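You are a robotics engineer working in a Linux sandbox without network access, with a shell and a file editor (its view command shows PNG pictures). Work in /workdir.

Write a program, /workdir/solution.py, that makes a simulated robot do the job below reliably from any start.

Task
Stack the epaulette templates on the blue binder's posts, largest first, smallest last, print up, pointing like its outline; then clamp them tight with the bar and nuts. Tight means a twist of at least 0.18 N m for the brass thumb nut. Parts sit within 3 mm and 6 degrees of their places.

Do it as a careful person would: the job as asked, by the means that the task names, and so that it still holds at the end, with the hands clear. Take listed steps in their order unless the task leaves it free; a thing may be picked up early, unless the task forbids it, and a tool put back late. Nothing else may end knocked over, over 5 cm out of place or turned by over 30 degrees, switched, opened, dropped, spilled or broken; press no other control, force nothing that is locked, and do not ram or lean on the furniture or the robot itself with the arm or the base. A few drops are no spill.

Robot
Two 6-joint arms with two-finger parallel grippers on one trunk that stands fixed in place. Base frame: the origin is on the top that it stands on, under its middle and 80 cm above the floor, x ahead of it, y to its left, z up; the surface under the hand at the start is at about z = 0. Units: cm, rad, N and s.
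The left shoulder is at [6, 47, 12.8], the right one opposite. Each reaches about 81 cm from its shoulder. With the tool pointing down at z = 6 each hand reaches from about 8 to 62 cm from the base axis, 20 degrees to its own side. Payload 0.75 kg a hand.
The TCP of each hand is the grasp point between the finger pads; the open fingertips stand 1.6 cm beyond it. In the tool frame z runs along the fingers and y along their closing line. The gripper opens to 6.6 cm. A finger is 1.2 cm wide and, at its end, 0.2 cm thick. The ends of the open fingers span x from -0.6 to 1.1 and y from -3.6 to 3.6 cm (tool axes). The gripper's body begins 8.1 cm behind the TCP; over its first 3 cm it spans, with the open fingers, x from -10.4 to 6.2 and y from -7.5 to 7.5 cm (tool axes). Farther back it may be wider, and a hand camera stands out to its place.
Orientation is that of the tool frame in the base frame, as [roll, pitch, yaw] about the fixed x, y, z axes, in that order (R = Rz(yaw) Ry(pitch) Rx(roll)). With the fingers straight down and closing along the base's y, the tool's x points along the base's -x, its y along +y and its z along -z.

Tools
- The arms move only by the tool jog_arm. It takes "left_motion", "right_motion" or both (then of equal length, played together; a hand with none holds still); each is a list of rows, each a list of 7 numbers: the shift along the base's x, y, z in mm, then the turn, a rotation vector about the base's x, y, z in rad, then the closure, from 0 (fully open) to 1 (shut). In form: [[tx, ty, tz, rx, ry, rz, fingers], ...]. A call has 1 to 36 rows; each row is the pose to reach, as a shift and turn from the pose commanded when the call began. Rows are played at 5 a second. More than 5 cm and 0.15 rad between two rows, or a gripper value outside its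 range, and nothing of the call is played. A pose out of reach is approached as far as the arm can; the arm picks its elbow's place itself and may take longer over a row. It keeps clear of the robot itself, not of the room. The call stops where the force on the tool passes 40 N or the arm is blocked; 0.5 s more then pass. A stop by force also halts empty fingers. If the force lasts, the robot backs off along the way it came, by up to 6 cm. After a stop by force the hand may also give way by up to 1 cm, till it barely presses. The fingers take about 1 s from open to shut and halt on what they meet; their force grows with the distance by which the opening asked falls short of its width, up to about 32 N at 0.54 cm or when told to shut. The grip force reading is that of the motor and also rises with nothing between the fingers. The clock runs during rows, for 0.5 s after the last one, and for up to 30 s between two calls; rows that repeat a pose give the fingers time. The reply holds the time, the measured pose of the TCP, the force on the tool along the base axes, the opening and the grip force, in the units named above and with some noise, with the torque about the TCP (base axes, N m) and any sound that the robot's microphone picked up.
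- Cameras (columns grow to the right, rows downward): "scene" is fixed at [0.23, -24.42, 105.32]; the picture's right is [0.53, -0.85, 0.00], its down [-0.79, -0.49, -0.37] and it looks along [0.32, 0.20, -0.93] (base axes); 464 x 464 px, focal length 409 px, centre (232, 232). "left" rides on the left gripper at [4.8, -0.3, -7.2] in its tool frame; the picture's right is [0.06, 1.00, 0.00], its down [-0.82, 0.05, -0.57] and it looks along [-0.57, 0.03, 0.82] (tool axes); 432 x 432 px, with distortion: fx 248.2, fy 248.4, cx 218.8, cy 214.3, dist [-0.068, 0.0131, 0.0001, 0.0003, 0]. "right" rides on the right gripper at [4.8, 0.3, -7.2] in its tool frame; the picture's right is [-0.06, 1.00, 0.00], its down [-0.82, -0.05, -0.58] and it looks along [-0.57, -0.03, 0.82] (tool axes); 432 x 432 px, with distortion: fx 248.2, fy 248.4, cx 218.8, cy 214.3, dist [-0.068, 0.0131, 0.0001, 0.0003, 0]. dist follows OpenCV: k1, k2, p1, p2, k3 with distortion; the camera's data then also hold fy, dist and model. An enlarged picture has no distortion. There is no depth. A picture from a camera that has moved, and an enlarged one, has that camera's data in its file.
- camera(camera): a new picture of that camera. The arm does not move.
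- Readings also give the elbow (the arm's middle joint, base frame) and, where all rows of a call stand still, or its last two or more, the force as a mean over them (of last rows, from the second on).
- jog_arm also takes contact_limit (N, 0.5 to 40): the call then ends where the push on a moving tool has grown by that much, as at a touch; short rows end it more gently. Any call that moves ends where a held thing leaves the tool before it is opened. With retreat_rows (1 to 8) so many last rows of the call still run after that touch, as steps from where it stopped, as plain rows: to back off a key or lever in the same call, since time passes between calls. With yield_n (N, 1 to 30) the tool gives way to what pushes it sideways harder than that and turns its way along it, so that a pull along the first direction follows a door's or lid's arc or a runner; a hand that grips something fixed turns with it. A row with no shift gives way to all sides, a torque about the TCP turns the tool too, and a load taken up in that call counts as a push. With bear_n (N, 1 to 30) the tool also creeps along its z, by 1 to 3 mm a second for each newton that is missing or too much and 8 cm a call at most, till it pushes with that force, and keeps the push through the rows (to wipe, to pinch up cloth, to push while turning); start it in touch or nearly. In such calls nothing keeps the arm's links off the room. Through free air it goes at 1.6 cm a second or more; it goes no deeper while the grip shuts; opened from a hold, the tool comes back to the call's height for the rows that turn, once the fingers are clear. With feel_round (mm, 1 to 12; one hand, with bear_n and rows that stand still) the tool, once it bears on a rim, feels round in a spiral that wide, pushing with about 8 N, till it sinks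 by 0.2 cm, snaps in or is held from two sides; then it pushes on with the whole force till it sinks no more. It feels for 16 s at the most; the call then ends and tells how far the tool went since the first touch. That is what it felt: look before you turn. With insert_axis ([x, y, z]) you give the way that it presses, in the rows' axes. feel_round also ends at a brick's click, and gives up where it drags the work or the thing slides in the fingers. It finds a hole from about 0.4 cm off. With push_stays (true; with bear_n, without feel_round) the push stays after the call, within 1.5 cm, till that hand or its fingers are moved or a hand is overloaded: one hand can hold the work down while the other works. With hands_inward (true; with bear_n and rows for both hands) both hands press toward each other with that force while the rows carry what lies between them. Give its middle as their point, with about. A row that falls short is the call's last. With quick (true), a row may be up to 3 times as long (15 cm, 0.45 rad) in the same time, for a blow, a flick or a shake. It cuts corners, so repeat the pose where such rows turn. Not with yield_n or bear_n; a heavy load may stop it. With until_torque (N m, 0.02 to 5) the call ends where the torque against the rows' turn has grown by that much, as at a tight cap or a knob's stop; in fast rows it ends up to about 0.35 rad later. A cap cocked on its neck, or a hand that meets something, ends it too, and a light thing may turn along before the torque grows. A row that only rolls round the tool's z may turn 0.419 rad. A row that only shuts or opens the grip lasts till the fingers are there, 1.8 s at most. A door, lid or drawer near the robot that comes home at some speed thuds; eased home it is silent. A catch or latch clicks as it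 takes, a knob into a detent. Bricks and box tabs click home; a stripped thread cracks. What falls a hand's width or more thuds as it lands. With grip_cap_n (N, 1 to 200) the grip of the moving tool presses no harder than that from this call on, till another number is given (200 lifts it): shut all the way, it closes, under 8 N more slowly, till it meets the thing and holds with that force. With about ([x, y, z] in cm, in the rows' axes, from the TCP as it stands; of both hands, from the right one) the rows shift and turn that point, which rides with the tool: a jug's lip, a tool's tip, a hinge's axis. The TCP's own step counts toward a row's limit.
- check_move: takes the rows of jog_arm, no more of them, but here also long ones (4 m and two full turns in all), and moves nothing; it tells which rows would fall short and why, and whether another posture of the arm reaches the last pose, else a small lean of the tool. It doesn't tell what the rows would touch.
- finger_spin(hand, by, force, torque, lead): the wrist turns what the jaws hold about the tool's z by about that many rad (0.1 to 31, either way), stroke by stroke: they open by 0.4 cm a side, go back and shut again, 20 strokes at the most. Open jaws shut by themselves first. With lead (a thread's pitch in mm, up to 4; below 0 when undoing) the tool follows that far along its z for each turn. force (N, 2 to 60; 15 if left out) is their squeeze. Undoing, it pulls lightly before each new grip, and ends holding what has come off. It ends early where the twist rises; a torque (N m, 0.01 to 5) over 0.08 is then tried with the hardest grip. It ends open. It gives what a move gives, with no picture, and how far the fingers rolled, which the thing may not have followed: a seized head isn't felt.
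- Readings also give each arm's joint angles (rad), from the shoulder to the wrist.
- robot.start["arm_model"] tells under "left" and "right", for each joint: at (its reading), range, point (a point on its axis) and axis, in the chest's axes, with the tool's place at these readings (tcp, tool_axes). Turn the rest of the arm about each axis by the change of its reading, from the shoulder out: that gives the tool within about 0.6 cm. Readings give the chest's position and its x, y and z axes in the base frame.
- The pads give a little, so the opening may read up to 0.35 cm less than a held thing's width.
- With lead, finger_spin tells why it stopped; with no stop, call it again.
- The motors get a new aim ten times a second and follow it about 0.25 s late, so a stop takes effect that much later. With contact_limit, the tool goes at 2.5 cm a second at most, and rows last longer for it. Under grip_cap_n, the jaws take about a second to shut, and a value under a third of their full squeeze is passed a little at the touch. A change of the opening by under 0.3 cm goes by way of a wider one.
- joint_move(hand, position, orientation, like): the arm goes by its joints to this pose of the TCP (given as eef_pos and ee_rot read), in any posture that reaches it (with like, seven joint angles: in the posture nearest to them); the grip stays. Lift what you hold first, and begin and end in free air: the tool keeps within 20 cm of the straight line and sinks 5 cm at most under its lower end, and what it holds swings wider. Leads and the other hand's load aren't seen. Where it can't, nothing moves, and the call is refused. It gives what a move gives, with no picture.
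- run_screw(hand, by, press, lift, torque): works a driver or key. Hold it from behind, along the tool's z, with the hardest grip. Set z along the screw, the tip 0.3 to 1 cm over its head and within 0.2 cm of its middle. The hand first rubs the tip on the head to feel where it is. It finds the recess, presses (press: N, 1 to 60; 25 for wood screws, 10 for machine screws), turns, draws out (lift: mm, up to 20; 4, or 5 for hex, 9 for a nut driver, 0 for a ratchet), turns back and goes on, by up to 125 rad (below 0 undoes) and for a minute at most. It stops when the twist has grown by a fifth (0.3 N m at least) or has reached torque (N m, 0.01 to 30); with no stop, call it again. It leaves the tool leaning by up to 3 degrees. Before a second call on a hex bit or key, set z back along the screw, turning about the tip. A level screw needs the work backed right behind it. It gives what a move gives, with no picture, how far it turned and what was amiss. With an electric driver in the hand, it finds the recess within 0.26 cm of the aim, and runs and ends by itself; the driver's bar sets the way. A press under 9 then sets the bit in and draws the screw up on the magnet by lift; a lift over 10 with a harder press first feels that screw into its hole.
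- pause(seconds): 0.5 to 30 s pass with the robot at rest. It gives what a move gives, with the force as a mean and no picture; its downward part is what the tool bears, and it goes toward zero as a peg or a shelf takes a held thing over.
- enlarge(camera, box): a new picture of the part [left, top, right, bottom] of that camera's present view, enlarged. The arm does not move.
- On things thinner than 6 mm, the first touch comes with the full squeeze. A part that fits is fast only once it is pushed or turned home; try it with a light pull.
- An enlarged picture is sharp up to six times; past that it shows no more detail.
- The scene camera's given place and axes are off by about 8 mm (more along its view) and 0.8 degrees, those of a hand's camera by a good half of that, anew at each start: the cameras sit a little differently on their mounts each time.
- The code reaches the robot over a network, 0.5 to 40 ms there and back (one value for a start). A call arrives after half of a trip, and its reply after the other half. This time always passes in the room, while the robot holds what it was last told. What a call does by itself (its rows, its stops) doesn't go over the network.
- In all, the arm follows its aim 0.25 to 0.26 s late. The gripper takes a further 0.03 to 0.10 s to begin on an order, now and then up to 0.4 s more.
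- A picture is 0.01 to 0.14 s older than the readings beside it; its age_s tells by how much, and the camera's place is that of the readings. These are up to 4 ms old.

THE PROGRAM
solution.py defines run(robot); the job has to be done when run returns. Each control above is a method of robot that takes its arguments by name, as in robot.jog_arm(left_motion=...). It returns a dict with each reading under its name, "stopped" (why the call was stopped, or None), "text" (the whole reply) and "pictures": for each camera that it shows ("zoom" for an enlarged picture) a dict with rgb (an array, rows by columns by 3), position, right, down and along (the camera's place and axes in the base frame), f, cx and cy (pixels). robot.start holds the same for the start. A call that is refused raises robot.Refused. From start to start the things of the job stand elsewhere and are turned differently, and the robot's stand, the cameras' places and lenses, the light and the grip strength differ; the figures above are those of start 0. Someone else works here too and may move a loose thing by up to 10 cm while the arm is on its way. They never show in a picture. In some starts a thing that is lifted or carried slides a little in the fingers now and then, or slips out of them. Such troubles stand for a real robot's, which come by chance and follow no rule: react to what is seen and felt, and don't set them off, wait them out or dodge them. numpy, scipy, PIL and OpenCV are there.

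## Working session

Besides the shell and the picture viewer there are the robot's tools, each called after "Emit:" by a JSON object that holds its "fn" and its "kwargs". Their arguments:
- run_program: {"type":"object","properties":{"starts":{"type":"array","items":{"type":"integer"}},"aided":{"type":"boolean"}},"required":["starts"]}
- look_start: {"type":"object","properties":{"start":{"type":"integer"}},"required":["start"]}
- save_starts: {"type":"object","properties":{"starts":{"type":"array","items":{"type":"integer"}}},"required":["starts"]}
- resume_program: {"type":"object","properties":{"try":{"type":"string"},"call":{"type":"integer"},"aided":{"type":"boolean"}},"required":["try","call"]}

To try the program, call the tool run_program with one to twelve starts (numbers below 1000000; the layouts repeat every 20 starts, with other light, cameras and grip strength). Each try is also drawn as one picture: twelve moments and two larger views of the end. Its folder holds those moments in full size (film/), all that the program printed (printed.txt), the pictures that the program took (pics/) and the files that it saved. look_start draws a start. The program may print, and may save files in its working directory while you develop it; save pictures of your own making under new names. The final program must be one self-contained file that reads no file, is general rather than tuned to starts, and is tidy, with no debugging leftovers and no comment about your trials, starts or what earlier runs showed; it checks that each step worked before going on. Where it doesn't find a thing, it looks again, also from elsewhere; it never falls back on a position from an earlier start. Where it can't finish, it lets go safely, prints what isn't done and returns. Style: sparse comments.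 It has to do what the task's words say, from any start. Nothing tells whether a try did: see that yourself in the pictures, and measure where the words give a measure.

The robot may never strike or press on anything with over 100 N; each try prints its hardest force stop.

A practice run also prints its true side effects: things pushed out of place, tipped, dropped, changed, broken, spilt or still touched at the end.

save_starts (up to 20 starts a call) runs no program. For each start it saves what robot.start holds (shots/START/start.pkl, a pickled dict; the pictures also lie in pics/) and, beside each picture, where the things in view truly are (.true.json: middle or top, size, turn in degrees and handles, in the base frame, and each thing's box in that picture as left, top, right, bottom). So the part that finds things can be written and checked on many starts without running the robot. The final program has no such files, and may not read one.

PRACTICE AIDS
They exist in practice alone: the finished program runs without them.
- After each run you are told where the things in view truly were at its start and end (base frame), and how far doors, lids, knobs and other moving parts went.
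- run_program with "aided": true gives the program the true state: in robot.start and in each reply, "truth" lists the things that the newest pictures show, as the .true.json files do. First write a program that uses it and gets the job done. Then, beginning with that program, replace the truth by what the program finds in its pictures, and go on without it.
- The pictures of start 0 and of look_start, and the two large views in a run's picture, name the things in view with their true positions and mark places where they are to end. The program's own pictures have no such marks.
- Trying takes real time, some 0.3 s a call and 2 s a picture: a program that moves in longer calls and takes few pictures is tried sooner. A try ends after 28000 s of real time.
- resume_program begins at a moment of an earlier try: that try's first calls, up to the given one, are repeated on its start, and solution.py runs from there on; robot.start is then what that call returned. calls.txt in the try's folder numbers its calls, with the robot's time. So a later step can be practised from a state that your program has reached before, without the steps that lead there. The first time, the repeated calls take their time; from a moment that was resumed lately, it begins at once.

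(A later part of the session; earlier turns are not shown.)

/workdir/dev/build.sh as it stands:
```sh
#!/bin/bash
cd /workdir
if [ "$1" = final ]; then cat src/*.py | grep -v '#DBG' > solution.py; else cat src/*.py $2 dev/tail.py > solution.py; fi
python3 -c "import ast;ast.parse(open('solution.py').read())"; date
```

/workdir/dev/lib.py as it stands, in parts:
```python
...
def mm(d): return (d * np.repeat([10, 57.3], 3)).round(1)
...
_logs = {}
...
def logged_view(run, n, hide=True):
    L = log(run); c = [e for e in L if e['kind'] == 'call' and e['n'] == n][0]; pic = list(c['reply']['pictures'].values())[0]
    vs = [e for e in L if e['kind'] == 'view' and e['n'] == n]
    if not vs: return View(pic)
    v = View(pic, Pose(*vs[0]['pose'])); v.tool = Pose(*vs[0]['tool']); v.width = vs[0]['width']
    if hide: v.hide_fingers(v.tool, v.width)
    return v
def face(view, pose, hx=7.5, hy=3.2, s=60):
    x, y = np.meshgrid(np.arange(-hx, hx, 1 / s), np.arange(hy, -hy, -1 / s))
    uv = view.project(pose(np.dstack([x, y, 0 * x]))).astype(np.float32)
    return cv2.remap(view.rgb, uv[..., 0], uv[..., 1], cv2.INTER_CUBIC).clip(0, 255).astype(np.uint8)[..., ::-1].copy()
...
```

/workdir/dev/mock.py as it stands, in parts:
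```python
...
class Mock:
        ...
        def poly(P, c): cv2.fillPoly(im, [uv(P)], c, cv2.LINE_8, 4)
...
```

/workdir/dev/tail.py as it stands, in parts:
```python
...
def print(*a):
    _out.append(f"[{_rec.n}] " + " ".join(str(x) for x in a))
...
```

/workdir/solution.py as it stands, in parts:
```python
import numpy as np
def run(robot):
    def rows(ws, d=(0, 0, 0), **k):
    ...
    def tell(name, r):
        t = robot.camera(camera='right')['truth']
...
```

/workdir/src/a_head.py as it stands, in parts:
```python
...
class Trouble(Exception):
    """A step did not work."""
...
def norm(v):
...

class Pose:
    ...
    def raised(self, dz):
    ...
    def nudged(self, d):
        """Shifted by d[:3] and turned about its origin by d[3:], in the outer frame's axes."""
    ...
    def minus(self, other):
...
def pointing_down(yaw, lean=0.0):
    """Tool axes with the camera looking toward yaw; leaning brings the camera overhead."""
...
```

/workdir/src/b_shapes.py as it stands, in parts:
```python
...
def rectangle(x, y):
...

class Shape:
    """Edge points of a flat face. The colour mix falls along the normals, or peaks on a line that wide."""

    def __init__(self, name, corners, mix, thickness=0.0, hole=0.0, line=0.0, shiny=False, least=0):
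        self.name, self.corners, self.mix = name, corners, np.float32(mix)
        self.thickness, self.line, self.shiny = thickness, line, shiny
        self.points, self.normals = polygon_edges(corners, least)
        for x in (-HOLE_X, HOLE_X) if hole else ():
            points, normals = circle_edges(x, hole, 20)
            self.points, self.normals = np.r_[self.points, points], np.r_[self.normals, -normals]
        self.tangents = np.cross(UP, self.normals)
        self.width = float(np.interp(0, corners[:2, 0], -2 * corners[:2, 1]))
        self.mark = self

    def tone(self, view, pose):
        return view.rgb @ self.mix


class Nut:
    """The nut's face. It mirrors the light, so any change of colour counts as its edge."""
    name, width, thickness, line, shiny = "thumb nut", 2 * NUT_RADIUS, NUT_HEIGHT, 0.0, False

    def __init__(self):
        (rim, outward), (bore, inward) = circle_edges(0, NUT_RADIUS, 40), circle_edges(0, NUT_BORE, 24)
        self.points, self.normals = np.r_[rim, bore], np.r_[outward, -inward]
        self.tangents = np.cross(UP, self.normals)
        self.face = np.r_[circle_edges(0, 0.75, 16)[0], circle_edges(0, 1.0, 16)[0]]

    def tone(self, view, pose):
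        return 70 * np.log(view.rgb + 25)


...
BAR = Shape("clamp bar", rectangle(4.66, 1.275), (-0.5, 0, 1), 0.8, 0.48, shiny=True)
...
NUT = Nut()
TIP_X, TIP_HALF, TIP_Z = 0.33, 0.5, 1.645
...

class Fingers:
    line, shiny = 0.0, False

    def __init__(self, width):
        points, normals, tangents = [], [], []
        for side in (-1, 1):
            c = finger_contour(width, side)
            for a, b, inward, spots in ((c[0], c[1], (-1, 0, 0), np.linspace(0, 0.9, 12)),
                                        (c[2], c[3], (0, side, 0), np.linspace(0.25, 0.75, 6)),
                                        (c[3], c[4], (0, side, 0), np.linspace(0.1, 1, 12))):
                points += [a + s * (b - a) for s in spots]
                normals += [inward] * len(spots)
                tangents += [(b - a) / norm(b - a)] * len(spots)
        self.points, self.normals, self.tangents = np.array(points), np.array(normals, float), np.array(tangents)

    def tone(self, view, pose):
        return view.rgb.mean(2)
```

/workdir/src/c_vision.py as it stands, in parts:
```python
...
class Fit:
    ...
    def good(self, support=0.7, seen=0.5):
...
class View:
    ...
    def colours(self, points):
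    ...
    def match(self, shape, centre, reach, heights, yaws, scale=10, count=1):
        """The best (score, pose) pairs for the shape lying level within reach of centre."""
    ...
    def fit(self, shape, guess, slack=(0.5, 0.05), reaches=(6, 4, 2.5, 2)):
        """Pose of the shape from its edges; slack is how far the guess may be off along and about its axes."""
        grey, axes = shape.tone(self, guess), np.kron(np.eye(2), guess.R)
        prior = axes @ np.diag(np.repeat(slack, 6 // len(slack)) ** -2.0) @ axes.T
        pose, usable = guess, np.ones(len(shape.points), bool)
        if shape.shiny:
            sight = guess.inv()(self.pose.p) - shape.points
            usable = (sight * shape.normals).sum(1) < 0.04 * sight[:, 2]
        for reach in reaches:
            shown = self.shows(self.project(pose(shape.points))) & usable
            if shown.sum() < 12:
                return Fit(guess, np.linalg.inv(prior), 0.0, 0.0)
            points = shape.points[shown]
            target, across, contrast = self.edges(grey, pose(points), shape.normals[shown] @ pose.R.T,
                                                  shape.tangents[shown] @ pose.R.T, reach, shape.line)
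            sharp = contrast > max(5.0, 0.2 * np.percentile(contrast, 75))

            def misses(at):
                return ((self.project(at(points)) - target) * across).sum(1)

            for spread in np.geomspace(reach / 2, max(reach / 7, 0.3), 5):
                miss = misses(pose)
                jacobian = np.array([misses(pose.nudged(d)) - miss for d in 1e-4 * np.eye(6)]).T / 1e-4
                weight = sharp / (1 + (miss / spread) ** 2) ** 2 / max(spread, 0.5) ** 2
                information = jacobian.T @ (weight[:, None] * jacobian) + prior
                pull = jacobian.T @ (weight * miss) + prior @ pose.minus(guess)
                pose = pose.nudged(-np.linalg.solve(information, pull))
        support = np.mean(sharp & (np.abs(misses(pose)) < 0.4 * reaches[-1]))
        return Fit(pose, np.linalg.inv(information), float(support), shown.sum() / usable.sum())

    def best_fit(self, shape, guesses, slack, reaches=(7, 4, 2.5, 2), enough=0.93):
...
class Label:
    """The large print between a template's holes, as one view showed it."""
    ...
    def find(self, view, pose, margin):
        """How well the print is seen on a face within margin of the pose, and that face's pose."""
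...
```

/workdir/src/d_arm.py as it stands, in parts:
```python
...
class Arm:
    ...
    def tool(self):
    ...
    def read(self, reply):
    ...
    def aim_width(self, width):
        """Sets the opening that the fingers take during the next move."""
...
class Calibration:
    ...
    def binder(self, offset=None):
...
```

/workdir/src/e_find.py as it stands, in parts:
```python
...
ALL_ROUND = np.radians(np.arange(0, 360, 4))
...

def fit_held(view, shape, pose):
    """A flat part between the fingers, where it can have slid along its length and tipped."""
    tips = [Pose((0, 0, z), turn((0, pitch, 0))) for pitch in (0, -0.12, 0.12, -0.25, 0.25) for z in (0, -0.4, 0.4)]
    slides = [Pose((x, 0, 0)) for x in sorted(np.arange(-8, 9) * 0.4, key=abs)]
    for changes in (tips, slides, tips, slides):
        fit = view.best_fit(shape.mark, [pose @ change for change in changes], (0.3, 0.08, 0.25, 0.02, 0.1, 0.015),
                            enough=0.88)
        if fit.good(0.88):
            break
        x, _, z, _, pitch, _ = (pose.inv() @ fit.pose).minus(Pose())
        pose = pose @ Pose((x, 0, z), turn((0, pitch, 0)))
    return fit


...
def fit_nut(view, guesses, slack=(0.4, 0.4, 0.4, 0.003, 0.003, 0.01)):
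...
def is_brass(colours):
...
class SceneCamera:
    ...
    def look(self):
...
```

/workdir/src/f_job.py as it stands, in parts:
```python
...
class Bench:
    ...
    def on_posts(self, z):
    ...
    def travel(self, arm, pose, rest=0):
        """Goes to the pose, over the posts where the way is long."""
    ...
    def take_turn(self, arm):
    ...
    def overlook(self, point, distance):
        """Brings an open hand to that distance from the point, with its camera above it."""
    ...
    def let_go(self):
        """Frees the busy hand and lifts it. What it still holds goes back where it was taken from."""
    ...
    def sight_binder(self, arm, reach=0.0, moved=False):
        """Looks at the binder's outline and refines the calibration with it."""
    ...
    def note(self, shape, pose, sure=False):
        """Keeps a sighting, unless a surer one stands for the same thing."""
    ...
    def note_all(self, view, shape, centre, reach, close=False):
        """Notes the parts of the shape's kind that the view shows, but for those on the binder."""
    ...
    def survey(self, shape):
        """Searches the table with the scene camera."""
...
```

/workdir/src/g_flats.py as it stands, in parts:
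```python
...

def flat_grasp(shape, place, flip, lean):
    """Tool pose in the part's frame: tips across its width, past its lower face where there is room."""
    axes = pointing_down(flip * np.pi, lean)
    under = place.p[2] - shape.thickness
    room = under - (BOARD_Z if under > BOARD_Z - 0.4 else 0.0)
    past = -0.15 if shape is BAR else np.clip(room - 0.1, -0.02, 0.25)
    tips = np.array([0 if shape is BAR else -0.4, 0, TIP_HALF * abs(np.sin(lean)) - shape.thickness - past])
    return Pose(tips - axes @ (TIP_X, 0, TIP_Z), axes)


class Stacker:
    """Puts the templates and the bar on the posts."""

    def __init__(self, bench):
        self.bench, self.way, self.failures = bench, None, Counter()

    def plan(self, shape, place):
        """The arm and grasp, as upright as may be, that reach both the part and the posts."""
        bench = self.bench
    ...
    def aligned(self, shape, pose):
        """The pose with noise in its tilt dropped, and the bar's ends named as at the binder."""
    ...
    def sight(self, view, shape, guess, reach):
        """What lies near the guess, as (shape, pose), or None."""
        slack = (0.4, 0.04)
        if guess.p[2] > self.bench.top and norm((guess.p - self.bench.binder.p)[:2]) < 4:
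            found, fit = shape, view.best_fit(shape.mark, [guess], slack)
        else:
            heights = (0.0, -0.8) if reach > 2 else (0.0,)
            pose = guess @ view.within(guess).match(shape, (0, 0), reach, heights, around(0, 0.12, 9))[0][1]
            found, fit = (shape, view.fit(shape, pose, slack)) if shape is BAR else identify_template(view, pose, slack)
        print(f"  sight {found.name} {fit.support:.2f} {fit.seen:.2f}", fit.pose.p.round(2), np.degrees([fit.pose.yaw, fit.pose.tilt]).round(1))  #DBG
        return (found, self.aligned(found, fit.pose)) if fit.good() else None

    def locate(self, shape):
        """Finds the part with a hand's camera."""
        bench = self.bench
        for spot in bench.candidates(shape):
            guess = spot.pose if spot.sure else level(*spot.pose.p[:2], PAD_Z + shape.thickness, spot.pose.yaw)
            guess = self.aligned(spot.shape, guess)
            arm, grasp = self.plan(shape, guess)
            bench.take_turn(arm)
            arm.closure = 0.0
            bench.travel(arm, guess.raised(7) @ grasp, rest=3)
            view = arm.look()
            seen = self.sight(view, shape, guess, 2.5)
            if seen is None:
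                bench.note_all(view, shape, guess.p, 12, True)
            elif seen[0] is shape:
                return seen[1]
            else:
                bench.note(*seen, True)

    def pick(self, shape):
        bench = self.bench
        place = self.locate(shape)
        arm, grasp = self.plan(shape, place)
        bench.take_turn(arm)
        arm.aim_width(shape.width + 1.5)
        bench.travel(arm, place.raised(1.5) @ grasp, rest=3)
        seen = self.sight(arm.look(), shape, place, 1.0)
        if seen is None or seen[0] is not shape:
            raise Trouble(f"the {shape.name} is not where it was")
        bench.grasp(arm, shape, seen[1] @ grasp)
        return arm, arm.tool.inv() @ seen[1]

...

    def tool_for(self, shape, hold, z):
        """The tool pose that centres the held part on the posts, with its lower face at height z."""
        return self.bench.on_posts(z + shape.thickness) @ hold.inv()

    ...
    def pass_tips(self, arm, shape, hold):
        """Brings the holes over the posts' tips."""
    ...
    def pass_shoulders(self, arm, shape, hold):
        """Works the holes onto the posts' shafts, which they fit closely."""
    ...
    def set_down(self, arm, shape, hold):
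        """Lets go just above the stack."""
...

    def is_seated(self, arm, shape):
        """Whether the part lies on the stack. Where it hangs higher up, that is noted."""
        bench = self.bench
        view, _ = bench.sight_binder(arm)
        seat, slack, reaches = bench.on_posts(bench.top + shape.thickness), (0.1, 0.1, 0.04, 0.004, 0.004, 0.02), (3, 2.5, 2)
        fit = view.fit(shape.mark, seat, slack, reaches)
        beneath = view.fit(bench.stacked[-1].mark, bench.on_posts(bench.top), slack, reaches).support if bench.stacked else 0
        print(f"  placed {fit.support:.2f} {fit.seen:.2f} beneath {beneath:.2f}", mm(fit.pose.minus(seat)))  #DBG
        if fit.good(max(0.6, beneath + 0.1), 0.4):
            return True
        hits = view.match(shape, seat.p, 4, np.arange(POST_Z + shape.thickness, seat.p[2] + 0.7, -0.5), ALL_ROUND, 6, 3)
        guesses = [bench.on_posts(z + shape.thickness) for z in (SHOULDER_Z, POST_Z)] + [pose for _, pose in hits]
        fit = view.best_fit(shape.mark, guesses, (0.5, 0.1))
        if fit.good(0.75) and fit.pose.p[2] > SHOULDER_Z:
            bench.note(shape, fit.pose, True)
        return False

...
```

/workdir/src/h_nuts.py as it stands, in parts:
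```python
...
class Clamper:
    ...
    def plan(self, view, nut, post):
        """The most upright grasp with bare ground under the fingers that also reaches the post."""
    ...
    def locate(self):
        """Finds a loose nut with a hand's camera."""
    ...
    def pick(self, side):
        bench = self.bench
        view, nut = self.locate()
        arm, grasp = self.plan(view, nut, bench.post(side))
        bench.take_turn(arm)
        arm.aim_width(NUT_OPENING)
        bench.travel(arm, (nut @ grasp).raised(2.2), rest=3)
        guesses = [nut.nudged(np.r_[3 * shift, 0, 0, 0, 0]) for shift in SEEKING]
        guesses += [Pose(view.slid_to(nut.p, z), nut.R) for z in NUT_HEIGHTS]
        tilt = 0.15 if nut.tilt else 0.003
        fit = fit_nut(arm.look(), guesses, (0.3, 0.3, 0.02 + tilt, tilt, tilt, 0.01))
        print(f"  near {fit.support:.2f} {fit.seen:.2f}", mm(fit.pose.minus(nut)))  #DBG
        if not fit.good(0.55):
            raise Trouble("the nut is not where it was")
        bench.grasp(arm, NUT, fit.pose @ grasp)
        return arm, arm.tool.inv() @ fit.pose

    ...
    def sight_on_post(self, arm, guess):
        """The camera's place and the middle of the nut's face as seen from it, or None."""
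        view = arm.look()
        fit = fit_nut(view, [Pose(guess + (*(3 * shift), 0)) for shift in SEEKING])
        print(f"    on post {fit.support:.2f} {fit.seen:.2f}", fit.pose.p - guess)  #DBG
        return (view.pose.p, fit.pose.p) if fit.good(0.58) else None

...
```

View /tmp/a.png

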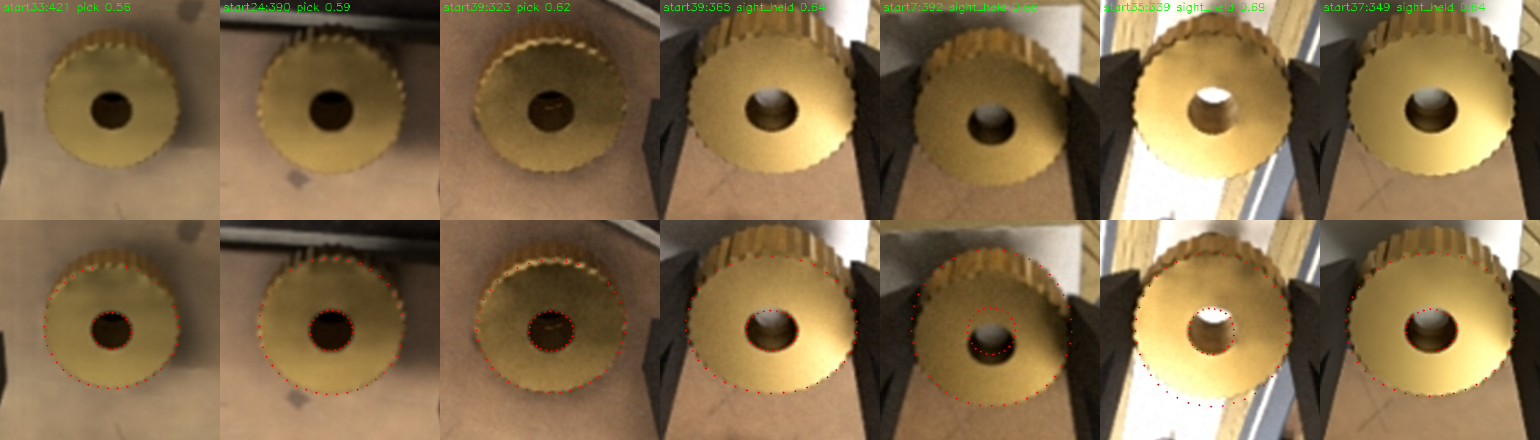

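```bash
cd /workdir && sed -i 's/sharp = contrast > max(5.0, 0.2 \* np.percentile(contrast, 75))/sharp = contrast > max(5.0, shape.faint * np.percentile(contrast, 75))/' src/c_vision.py && python3 - <<'E'
def sub(f,a,b):
    s=open(f).read(); assert s.count(a)==1,(f,a,s.count(a)); open(f,'w').write(s.replace(a,b))
f='/workdir/src/b_shapes.py'
sub(f,'''class Shape:
    """Edge points of a flat face. The colour mix falls along the normals, or peaks on a line that wide."""
''','''class Edges:
    """A model to fit to pictures. Edges fainter than this share of its strong ones don't count."""
    faint, line, shiny = 0.2, 0.0, False


class Shape(Edges):
    """Edge points of a flat face. The colour mix falls along the normals, or peaks on a line that wide."""
''')
sub(f,'class Nut:','class Nut(Edges):')
sub(f,'''name, width, thickness, line, shiny = "thumb nut", 2 * NUT_RADIUS, NUT_HEIGHT, 0.0, False''','''name, width, thickness, faint = "thumb nut", 2 * NUT_RADIUS, NUT_HEIGHT, 0.2''')
sub(f,'''class Fingers:
    line, shiny = 0.0, False

''','''class Fingers(Edges):
''')
E
cat > dev/t3.py <<'E'
exec(open('/workdir/dev/lib.py').read())
import os,collections
R=collections.defaultdict(list)
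for run in sorted(r for r in os.listdir('/workdir/runs') if os.path.exists(f'/workdir/runs/{r}/events.pkl')):
    E=[e for e in pickle.load(open(f'/workdir/runs/{run}/events.pkl','rb')) if e['kind']=='nut' and e['by'] in ('pick','sight_held','sight_on_post')]
    seen=set()
    for e in E:
        if e['n'] in seen: continue
        seen.add(e['n']); v=logged_view(run,e['n']); p=Pose(*e['pose']); sl=(0.3,0.3,0.03,0.003,0.003,0.01)
        bad=(run[4:],e['n']) in (('start10',320),('start39',300),('start5',320))
        s=[];w=[];d=[]
        for f in (.2,.1,.05):
            NUT.faint=f; fit=fit_nut(v,[p],sl); s.append(fit.support); d.append(norm(fit.pose.p-p.p)*10)
            if e['by']!='sight_on_post' and not bad:
                alts=[fit_nut(v,[p.nudged(np.r_[x,0,0,0,0])],(0.3,0.15)) for x in ((.6,0),(-.6,0),(0,.6),(0,-.6))]
                w.append(max([a.support for a in alts if norm(a.pose.p-p.p)>.2]+[0]))
        R['bad' if bad else e['by']].append(s+d)
        if w: R['wrong'].append(w+list(np.array(s)-w))
    _logs.clear()
for k,v in R.items(): print(k,len(v)); print(np.percentile(v,[0,2,10,50,95,100],axis=0) if k!='bad' else np.array(v))
E
time python3 dev/t3.py
```

```text
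pick 39
[[0.55 0.81 0.88 0.01 0.01 0.01]
 [0.58 0.86 0.88 0.02 0.02 0.03]
 [0.76 0.89 0.89 0.03 0.06 0.06]
 [0.98 0.98 0.98 0.22 0.23 0.23]
 [1.   1.   1.   0.46 0.46 0.46]
 [1.   1.   1.   0.54 0.54 0.54]]
wrong 147
[[ 0.19  0.22  0.22 -0.02  0.08  0.09]
 [ 0.23  0.25  0.25  0.1   0.14  0.22]
 [ 0.29  0.32  0.31  0.22  0.29  0.3 ]
 [ 0.4   0.42  0.43  0.37  0.44  0.46]
 [ 0.59  0.61  0.62  0.73  0.72  0.71]
 [ 0.84  0.66  0.67  0.8   0.78  0.78]]
sight_held 108
[[0.53 0.59 0.59 0.   0.01 0.01]
 [0.58 0.7  0.7  0.01 0.02 0.02]
 [0.66 0.73 0.75 0.02 0.04 0.05]
 [0.79 0.87 0.9  0.11 0.13 0.12]
 [0.91 0.98 1.   0.3  0.32 0.32]
 [1.   1.   1.   0.38 0.61 0.61]]
sight_on_post 651
[[0.44 0.44 0.48 0.   0.   0.  ]
 [0.66 0.69 0.69 0.   0.   0.  ]
 [0.72 0.77 0.77 0.01 0.01 0.01]
 [0.84 0.88 0.88 0.03 0.04 0.04]
 [0.95 0.97 0.97 0.17 0.18 0.19]
 [1.   1.   1.   0.81 0.77 0.77]]
bad 3
[[0.14 0.14 0.14 0.47 0.47 0.47]
 [0.45 0.45 0.45 0.25 0.29 0.29]
 [0.58 0.58 0.58 0.07 0.07 0.07]]
real	1m16.409s
user	1m12.938s
sys	0m2.439s
```

```bash
cd /workdir && python3 - <<'E'
def sub(f,a,b):
    s=open(f).read(); assert s.count(a)==1,(f,a,s.count(a)); open(f,'w').write(s.replace(a,b))
def between(f,a,b,new):
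    s=open(f).read(); i=s.index(a); j=s.index(b,i) if b else len(s); open(f,'w').write(s[:i]+new+s[j:])
sub('src/b_shapes.py','NUT_HEIGHT, 0.2','NUT_HEIGHT, 0.08')
f='src/e_find.py'
sub(f,'def fit_held(view, shape, pose):','def fit_held(view, shape, pose, may_slide):')
sub(f,'for changes in (tips, slides, tips, slides):','for changes in (tips, slides, tips, slides) if may_slide else (tips,):')
f='src/g_flats.py'
between(f,'def flat_grasp','class Stacker','''def flat_grasp(shape, place, flip, lean):
    """Tool pose in the part's frame: tips across its width, past its lower face where there is room.

    A template creeps out of the grip when a corner of the fingertips bears on its edge.
    """
    axes, slant = pointing_down(flip * np.pi, lean), TIP_HALF * abs(np.sin(lean))
    under = place.p[2] - shape.thickness
    room = under - (BOARD_Z if under > BOARD_Z - 0.4 else 0.0)
    past = -0.15 if shape is BAR else np.clip(room - 0.1, -0.02, np.clip(2 * slant - 0.02, 0.25, 0.54))
    tips = np.array([0 if shape is BAR else -0.4, 0, slant - shape.thickness - past])
    return Pose(tips - axes @ (TIP_X, 0, TIP_Z), axes)


''')
sub(f,'''        self.bench, self.way, self.failures = bench, None, Counter()
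''','''        self.bench, self.labels = bench, {}
        self.way, self.failures = None, Counter()
''')
between(f,'    def pick(self, shape):','    def tool_for','''    def find_label(self, view, shape, pose, margin=0.3):
        return self.labels[shape].find(view, pose, np.array(margin)) if shape in self.labels else (0.0, pose)

    def pick(self, shape):
        bench = self.bench
        place = self.locate(shape)
        arm, grasp = self.plan(shape, place)
        bench.take_turn(arm)
        arm.aim_width(shape.width + 1.5)
        bench.travel(arm, place.raised(1.5) @ grasp, rest=3)
        view = arm.look()
        found, place = self.sight(view, shape, place, 1.0)
        if found is not shape:
            raise Trouble(f"the {shape.name} is not where it was")
        if shape is not BAR:
            label = self.labels.setdefault(shape, Label(view, place))
            if label.ink.std() < 0.04 or label.find(view, place, 0.3)[0] < 0.6:
                raise Trouble(f"the {shape.name} does not show its print")
        bench.grasp(arm, shape, place @ grasp)
        return arm, arm.tool.inv() @ place

    def sight_held(self, arm, shape, hold):
        """The part's pose in the hand."""
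        view, pose = arm.look(), arm.tool @ hold
        likeness, slid = self.find_label(view, shape, pose, (4.0, 0.3))
        known = likeness > 0.8
        if known and norm(slid.p - pose.p) > 0.15:
            pose = slid
        fit = fit_held(view, shape, pose, not known)
        print(f"  held {fit.support:.2f} {fit.seen:.2f}", mm(((arm.tool @ hold).inv() @ fit.pose).minus(Pose())), f"label {likeness:.2f}")  #DBG
        if fit.good(0.5 if known else 0.6, 0.4):
            pose = fit.pose
        elif not known:
            raise Trouble(f"the {shape.name} is not seen in the hand")
        return arm.tool.inv() @ pose

''')
sub(f,'''"""What lies near the guess, as (shape, pose), or None."""''','''"""The shape and pose of what lies near the guess; the shape is None where nothing does."""''')
sub(f,'''        return (found, self.aligned(found, fit.pose)) if fit.good() else None
''','''        return found if fit.good() else None, self.aligned(found, fit.pose)
''')
sub(f,'''            seen = self.sight(view, shape, guess, 2.5)
            if seen is None:
                bench.note_all(view, shape, guess.p, 12, True)
            elif seen[0] is shape:
                return seen[1]
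            else:
                bench.note(*seen, True)
''','''            found, place = self.sight(view, shape, guess, 2.5)
            if found is shape:
                return place
            if found:
                bench.note(found, place, True)
            else:
                bench.note_all(view, shape, guess.p, 12, True)
''')
between(f,'    def is_seated',None,'''    def is_seated(self, view, shape):
        """Whether the part lies on top of the stack, as told by its border or else by its label."""
        bench = self.bench

        def evidence(shape, z):
            pose = bench.on_posts(z)
            fit = view.fit(shape.mark, pose, (0.1, 0.1, 0.04, 0.004, 0.004, 0.02), (3, 2.5, 2))
            return fit.support * (fit.seen > 0.4), self.find_label(view, shape, pose)[0]

        border, label = evidence(shape, bench.top + shape.thickness)
        old_border, old_label = evidence(bench.stacked[-1], bench.top) if bench.stacked else (0.0, 0.0)
        hanging = evidence(shape, SHOULDER_Z + shape.thickness)[1]
        print(f"  placed {border:.2f} {label:.2f} beneath {old_border:.2f} {old_label:.2f} hanging {hanging:.2f}")  #DBG
        if shape is not BAR and label < max(0.7, old_label):
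            return False
        return border > max(0.6, old_border + 0.1) or label > max(0.85, hanging + 0.03)

    def find_hanging(self, view, shape):
        """The part's pose where it is caught on the posts, or None."""
        bench = self.bench
        heights = np.arange(POST_Z, bench.top + 0.7, -0.5) + shape.thickness
        guesses = [bench.on_posts(z + shape.thickness) for z in (SHOULDER_Z, POST_Z)]
        guesses += [pose for _, pose in view.match(shape, bench.binder.p, 4, heights, ALL_ROUND, 6, 3)]
        fit = view.best_fit(shape.mark, guesses, (0.5, 0.1))
        known = fit.good(0.75) if shape is BAR else fit.good(0.55) and self.find_label(view, shape, fit.pose)[0] > 0.75
        return fit.pose if known and fit.pose.p[2] > bench.top + shape.thickness + 0.3 else None

    def stack(self, shape):
        bench = self.bench
        for _ in range(8):
            try:
                arm, hold = self.pick(shape)
                self.set_down(arm, shape, self.pass_shoulders(arm, shape, self.pass_tips(arm, shape, hold)))
                views = [bench.sight_binder(arm)[0]]
            except Lost:
                raise
            except Trouble as trouble:
                print("TROUBLE", trouble)  #DBG
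                self.failures[self.way] += 1
                bench.let_go()
                views = []
            if not (views and self.is_seated(views[0], shape)):
                view = bench.sight_binder(bench.overlook(bench.on_posts(POST_Z).p, 4.5))[0]
                if not self.is_seated(view, shape):
                    hanging = self.find_hanging(view, shape)
                    if hanging:
                        bench.note(shape, hanging, True)
                    else:
                        bench.survey(shape)
                    continue
            bench.stacked.append(shape)
            return
        raise Trouble(f"the {shape.name} is not on the posts")


''')
sub('src/h_nuts.py','''        fit = fit_nut(arm.look(), guesses, (0.3, 0.3, 0.02 + tilt, tilt, tilt, 0.01))
''','''        view = arm.look()
        fit = fit_nut(view, guesses, (0.3, 0.3, 0.02 + tilt, tilt, tilt, 0.01))
''')
sub('src/h_nuts.py','''        if not fit.good(0.55):
            raise Trouble("the nut is not where''','''        if not (fit.good(0.62) and is_brass(view.colours(fit.pose(NUT.face)))):
            raise Trouble("the nut is not where''')
E
cat dev/mock.py | head -70
```

```text
# offline stand-in for smoke tests: python3 dev/mock.py START [slip=NAME:call] 
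import sys, pickle, json, time
from copy import deepcopy
exec(open('/workdir/dev/lib.py').read())
class Refused(Exception): pass
class Mock:
    Refused = Refused
    def __init__(s, n, events=None):
        s.start = pickle.load(open(f'/workdir/shots/{n}/start.pkl', 'rb'))
        s.arms = {k: Arm(s, k) for k in ('left', 'right')}
        s.cmd = {k: a.q.copy() for k, a in s.arms.items()}
        s.pics = deepcopy(s.start['pictures']); s.scene = View(s.pics['scene']).pose
        b = {0:(0,0)}
        th = truth(n); bar = [t for t in th if t['name'] == 'clamp bar'][0]['centre']
        bx, by = bar[0] + 7.5, bar[1]; s.board = (bx, by); Y = -np.pi / 2
        s.binder = level(bx + 3, by, PLATE_Z, Y)
        s.parts = {TEMPLATES[k]: level(bx + dx, by + dy, 2.1, Y) for k, (dx, dy) in enumerate([(0, 21.8), (-8, -21.8), (8, -21.8), (-8, 21.8), (8, 21.8), (0, -21.8)])}
        s.parts[BAR] = level(bx - 7.5, by, 2.5, Y)
        nuts = [t['centre'] for t in th if 'nut' in t['name']] + [[bx + 15, by + 5, .7], [bx - 3, by - 9, 1.6]]
        for i in (0, 1): s.parts[f'nut{i}'] = level(nuts[i][0], nuts[i][1], nuts[i][2] + .7)
        s.held = {}; s.t = 0; s.n = 0; s.events = events or {}; s.stack = []; s.carried = 0; s.twist = {}; s.aim = {}
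    def reply(s, stopped=None, text=''):
        r = dict(t=s.t, stopped=stopped, text=text, pictures={})
        for k, a in s.arms.items():
            T = a.chain(a.q)[0]; q = np.zeros(7); q[JOINTS] = a.q
            r.update({k + '_eef_pos': T.p, k + '_ee_rot': Rotation.from_matrix(T.R).as_euler('xyz'), k + '_joint angles': q, k + '_width': a.width,
                      k + '_force': np.zeros(3), k + '_mean force': np.zeros(3), k + '_torque': np.array([0, 0, s.twist.get(s.held[k][0], 0) if k in s.held else 0]), k + '_finger_force': 32.0 * (k in s.held)})
        return r
    def size(s, o): return (2.76, 1.4) if isinstance(o, str) else (o.width, o.thickness)
    def drop(s, k):
        o, _ = s.held.pop(k); P = s.parts[o]; l = s.binder.inv()(P.p)
        if isinstance(o, str) and min(norm(l[:2] - (x, 0)) for x in (-3, 3)) < .2: s.parts[o] = level(*P.p[:2], min(P.p[2], POST_Z + .57))
        elif not isinstance(o, str) and norm(l[:2]) < .2:
            s.stack.append(o); s.parts[o] = s.binder.raised(sum(x.thickness for x in s.stack))
        else: s.parts[o] = level(*P.p[:2], s.size(o)[1] + (.9 if abs(P.p[0] - s.board[0]) < 11.8 and abs(P.p[1] - s.board[1]) < 30.5 else 0), P.yaw)
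        print('      mock: dropped', getattr(o, 'name', o), s.parts[o].p)
    def fingers(s, k, w):
        a = s.arms[k]; T = a.chain(a.q)[0]
        if k in s.held and w > s.size(s.held[k][0])[0]: s.drop(k)
        if k not in s.held:
            for o, P in s.parts.items():
                l = T.inv()(P.p)
                if abs(l[0] - .33) < (1 if isinstance(o, str) else 3) and abs(l[1]) < 1 and -.5 < l[2] < 1.8 and w < s.size(o)[0] <= a.width + .01:
                    s.held[k] = (o, T.inv() @ P); s.carried += 1
                    if o in s.stack: s.stack.remove(o)
        a.width = s.size(s.held[k][0])[0] if k in s.held else w
    def jog_arm(s, left_motion=None, right_motion=None, **o):
        s.n += 1; s.cap = o.get('grip_cap_n', getattr(s, 'cap', 200))
        for k, rows in (('left', left_motion), ('right', right_motion)):
            if rows is None: continue
            a = s.arms[k]; O = s.aim.get(k) or a.chain(s.cmd[k])[0]; last = np.zeros(6)
            assert 1 <= len(rows) <= 36
            for r in rows:
                d = np.r_[np.array(r[:3]) / 10, r[3:6]]
                assert norm(d[:3] - last[:3]) <= 5 and norm(rotvec(turn(d[3:]) @ turn(last[3:]).T)) <= (.419 if norm(d[:3]) == 0 and norm(np.cross(d[3:], O.R[:, 2])) < 2e-2 else .15) and 0 <= r[6] <= 1, (d, last); last = d
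                q = a.solve(O.nudged(d), s.cmd[k], a.chain); assert q is not None
                assert np.all(q > a.range[:, 0]) and np.all(q < a.range[:, 1]), q
                s.aim[k] = O.nudged(d); s.cmd[k] = q; before = a.q[5]; a.q = np.clip(a.q, q - PLAY, q + PLAY); s.t += .2
                if k in s.held and isinstance(s.held[k][0], str):
                    nut = s.held[k][0]; P = s.parts[nut]; l = s.binder.inv()(P.p)
                    if min(norm(l[:2] - (x, 0)) for x in (-3, 3)) < .2 and P.p[2] < 7.6 and abs(before - a.q[5]) > .01:
                        z = P.p[2] - (before - a.q[5]) * .125 / 6.283; s.twist[nut] = min(s.twist.get(nut, 0) * (z <= 6.7) + max(6.7 - z, 0) / .125 * 6.283 * 0.8, .4)
                        s.parts[nut] = level(*s.binder((np.sign(l[0]) * 3, 0, 0))[:2], max(z, 6.7)); s.held[k] = (nut, a.chain(a.q)[0].inv() @ s.parts[nut])
                        if s.twist[nut] > o.get('until_torque', 9) + .0: s.cmd[k] = a.q.copy(); s.aim[k] = None; return s.reply('stopped: torque')
                if k in s.held: s.parts[s.held[k][0]] = a.chain(a.q)[0] @ s.held[k][1]
                s.fingers(k, 6.6 * (1 - r[6]))
                ev = s.events.get(s.carried)
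                if ev and k in s.held and ev(s, k):
                    del s.events[s.carried]; a.width = 0; s.cmd[k] = a.q.copy(); s.aim[k] = None
                    return s.reply('stopped in row 1: the held thing left the tool; the commanded pose is now the measured one')
```

```bash
cd /workdir && python3 - <<'E'
def between(f,a,b,new):
    s=open(f).read(); i=s.index(a); j=s.index(b,i) if b else len(s); open(f,'w').write(s[:i]+new+s[j:])
between('src/g_flats.py','    def stack(self',None,'''    def stack(self, shape):
        bench = self.bench
        for _ in range(8):
            try:
                arm, hold = self.pick(shape)
                self.set_down(arm, shape, self.pass_shoulders(arm, shape, self.pass_tips(arm, shape, hold)))
                if self.is_seated(bench.sight_binder(arm)[0], shape):
                    break
            except Lost:
                raise
            except Trouble as trouble:
                print("TROUBLE", trouble)  #DBG
                self.failures[self.way] += 1
                bench.let_go()
            view, _ = bench.sight_binder(bench.overlook(bench.on_posts(POST_Z).p, 4.5))
            if self.is_seated(view, shape):
                break
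            hanging = self.find_hanging(view, shape)
            if hanging:
                bench.note(shape, hanging, True)
            else:
                bench.survey(shape)
        else:
            raise Trouble(f"the {shape.name} is not on the posts")
        bench.stacked.append(shape)


''')
E
sed -n '70,200p' dev/mock.py
```

```text
                    return s.reply('stopped in row 1: the held thing left the tool; the commanded pose is now the measured one')
        s.t += .5
        return s.reply()
    def joint_move(s, hand, position, orientation, like):
        a = s.arms[hand]; s.cmd[hand] = a.solve(Pose(position, Rotation.from_euler('xyz', orientation).as_matrix()), np.array(like)[JOINTS], a.chain); s.aim[hand] = None
        a.q = np.clip(a.q, s.cmd[hand] - PLAY, s.cmd[hand] + PLAY); return s.reply()
    def check_move(s, **k): return dict(text='every row is in reach')
    def pause(s, seconds): return s.reply()
    def finger_spin(s, hand, by, force=15, torque=None, lead=0):
        a = s.arms[hand]; s.fingers(hand, 0); text = 'rolled'
        if hand in s.held:
            o = s.held[hand][0]; P = s.parts[o]; dz = min(by / 2 / np.pi * lead / 10, P.p[2] - 6.7)
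            s.cmd[hand] = a.solve(a.chain(s.cmd[hand])[0].raised(-dz), s.cmd[hand], a.chain); a.q = a.solve(a.chain(a.q)[0].raised(-dz), a.q, a.chain)
            s.held.pop(hand); s.parts[o] = P.raised(-dz); text = MOCK_SPIN(by, P.p[2] - dz < 6.701, torque)
        a.width = 3.6
        return s.reply(text=text)
    def render(s, pic, pose, k=None):
        pic = dict(pic, position=pose.p, right=pose.R[:, 0], down=pose.R[:, 1], along=pose.R[:, 2]); v = View(pic, pose)
        n = pic['rgb'].shape[0]; im = np.full((2 * n, 2 * n, 3), (50, 35, 32), np.uint8)
        def uv(P, close=True):
            P = np.asarray(P, float); Q = np.roll(P, -1, 0); P = np.concatenate([np.linspace(a, b, 12 if len(P) < 10 else 1, endpoint=False) for a, b in zip(P, Q)])
            return np.round((v.project(P) * 2 + .5) * 16).astype(np.int32)
        def poly(P, c): cv2.fillPoly(im, [uv(P)], c, cv2.LINE_8, 4)
        z0 = lambda c, z=0: np.c_[c, np.full(len(c), z)]
        poly(level(*s.board, .9)(z0(rectangle(11.8, 30.5))), (140, 105, 70)); poly(s.binder(z0(PLATE.corners)), (70, 100, 160))
        cv2.polylines(im, [uv(s.binder(z0(OUTLINE.corners)))], True, (230, 230, 230), max(1, int(.22 * 2 * v.focal[0] / norm(pose.p - s.binder.p))), cv2.LINE_8, 4)
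        for o, P in sorted(s.parts.items(), key=lambda x: x[1].p[2]):
            if isinstance(o, str):
                for z in np.linspace(-1, 0, 8): poly(P(circle_edges(0, NUT_RADIUS, 32, z)[0]), (120, 90, 35) if z < 0 else (215, 170, 70))
                poly(P(circle_edges(0, NUT_BORE, 20)[0]), (35, 25, 15))
            else:
                poly(P(z0(o.corners)), (200, 205, 215) if o is BAR else (245, 220, 130))
                if o is not BAR and P.R[2, 2] > 0: poly(P(z0(rectangle(1.2, .5))), (50, 50, 60)); cv2.polylines(im, [uv(P(z0(o.mark.corners)))], True, (120, 100, 60), 2, cv2.LINE_8, 4)
                for x in (-3, 3): poly(P(circle_edges(x, .45, 20)[0]), (50, 35, 25))
        if k:
            a = s.arms[k]
            for side in (-1, 1):
                c = finger_contour(a.width, side); poly(a.chain(a.q)[0](np.r_[[c[1] + 2.2 * (c[0] - c[1])], c[1:4], [c[3] + 3 * (c[4] - c[3])], [(0, 9 * side, -4)]]), (15, 15, 15))
        pic['rgb'] = np.clip(cv2.GaussianBlur(cv2.resize(im, (n, n), interpolation=cv2.INTER_AREA), (0, 0), .6) + np.random.normal(0, 2, (n, n, 3)), 0, 255).astype(np.uint8)
        s.last = pic['rgb']; return pic
    def camera(s, camera):
        if camera == 'scene': return dict(pictures={camera: s.render(s.pics['scene'], s.scene)})
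        a = s.arms[camera]; return dict(pictures={camera: s.render(s.pics[camera], a.chain(a.q)[0] @ a.given_mount, camera)})
    def enlarge(s, camera, box):
        p = dict(s.pics[camera]); n = p['rgb'].shape[0]; g = n / max(box[2] - box[0], box[3] - box[1])
        p.update(f=p['f'] * g, fy=None, dist=None, cx=(p['cx'] - box[0]) * g, cy=(p['cy'] - box[1]) * g)
        a = s.arms.get(camera)
        return dict(pictures={'zoom': s.render(p, a.chain(a.q)[0] @ a.given_mount if a else s.scene, camera if a else None)})
MOCK_SPIN = lambda by, tight, torque: 'tight' if tight else 'rolled'
def slip(height, d=(0, 0, 0)):
    def ev(m, k):
        o = m.held[k][0]
        if m.parts[o].p[2] > height:
            m.parts[o] = m.parts[o].nudged(np.array([d[0], d[1], 0, 0, 0, d[2]])); m.drop(k); return True
    return ev
if __name__ == '__main__':
    m = Mock(int(sys.argv[1]), eval(sys.argv[2]) if len(sys.argv) > 2 else None); t = time.time()
    try: run(m)
    finally: cv2.imwrite('/tmp/mock.png', m.last[..., ::-1])
    print('done', m.t, time.time() - t, [o.name for o in m.stack], [m.parts[f'nut{i}'].p for i in (0, 1)])
```

```bash
cd /workdir && python3 - <<'E'
def sub(f,a,b):
    s=open(f).read(); assert s.count(a)==1,(f,a,s.count(a)); open(f,'w').write(s.replace(a,b))
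sub('dev/mock.py',"poly(P(z0(rectangle(1.2, .5))), (50, 50, 60));","[poly(P(z0(rectangle(*c[2:] * .4 + .1) + (c[:2] - .5) * (2.4, 1.2))), (50, 50, 60)) for c in np.random.RandomState(TEMPLATES.index(o)).rand(5, 4)];")
E
dev/build.sh; (python3 dev/mock.py 9 "{2:slip(6,(1,2,.3)), 7:slip(5,(2,3,-.5))}" > /tmp/m1.txt 2>&1 & python3 dev/mock.py 4 > /tmp/m2.txt 2>&1; wait); grep -E "TROUBLE|placed|done|Error|Stopped" /tmp/m1.txt | cut -c1-150; tail -1 /tmp/m2.txt; grep held /tmp/m2.txt | head -3
```

```text
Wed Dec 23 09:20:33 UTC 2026
  placed 1.00 0.98 beneath 0.00 0.00 hanging 0.17
TROUBLE the right arm was stopped in row 1: the held thing left the tool; the commanded pose is now the measured one
  placed 0.51 0.25 beneath 1.00 0.99 hanging 0.21
  placed 1.00 0.99 beneath 0.41 0.17 hanging 0.74
  placed 1.00 0.98 beneath 0.41 0.28 hanging 0.81
  placed 1.00 0.97 beneath 0.41 0.21 hanging 0.65
  placed 1.00 0.95 beneath 0.41 0.21 hanging 0.77
TROUBLE the right arm was stopped in row 1: the held thing left the tool; the commanded pose is now the measured one
  placed 0.51 0.04 beneath 1.00 0.96 hanging 0.04
  placed 1.00 0.98 beneath 0.40 0.08 hanging 0.92
  placed 0.95 0.00 beneath 0.49 0.06 hanging 0.00
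done 563.8999999999921 34.93819856643677 ['template 3XL', 'template 2XL', 'template XL', 'template L', 'template M', 'template S', 'clamp bar'] [array
done 510.8999999999863 23.817938089370728 ['template 3XL', 'template 2XL', 'template XL', 'template L', 'template M', 'template S', 'clamp bar'] [array([29.5,  1. ,  6.7]), array([29.5,  7. ,  6.7])]
  held 1.00 0.68 [ 0.  -0.  -0.2  0.   0.  -0. ] label 0.99
  held 1.00 0.68 [ 0.  0.  0.  0. -0. -0.] label 0.99
  held 1.00 0.68 [-0. -0. -0.  0. -0.  0.] label 0.99
```

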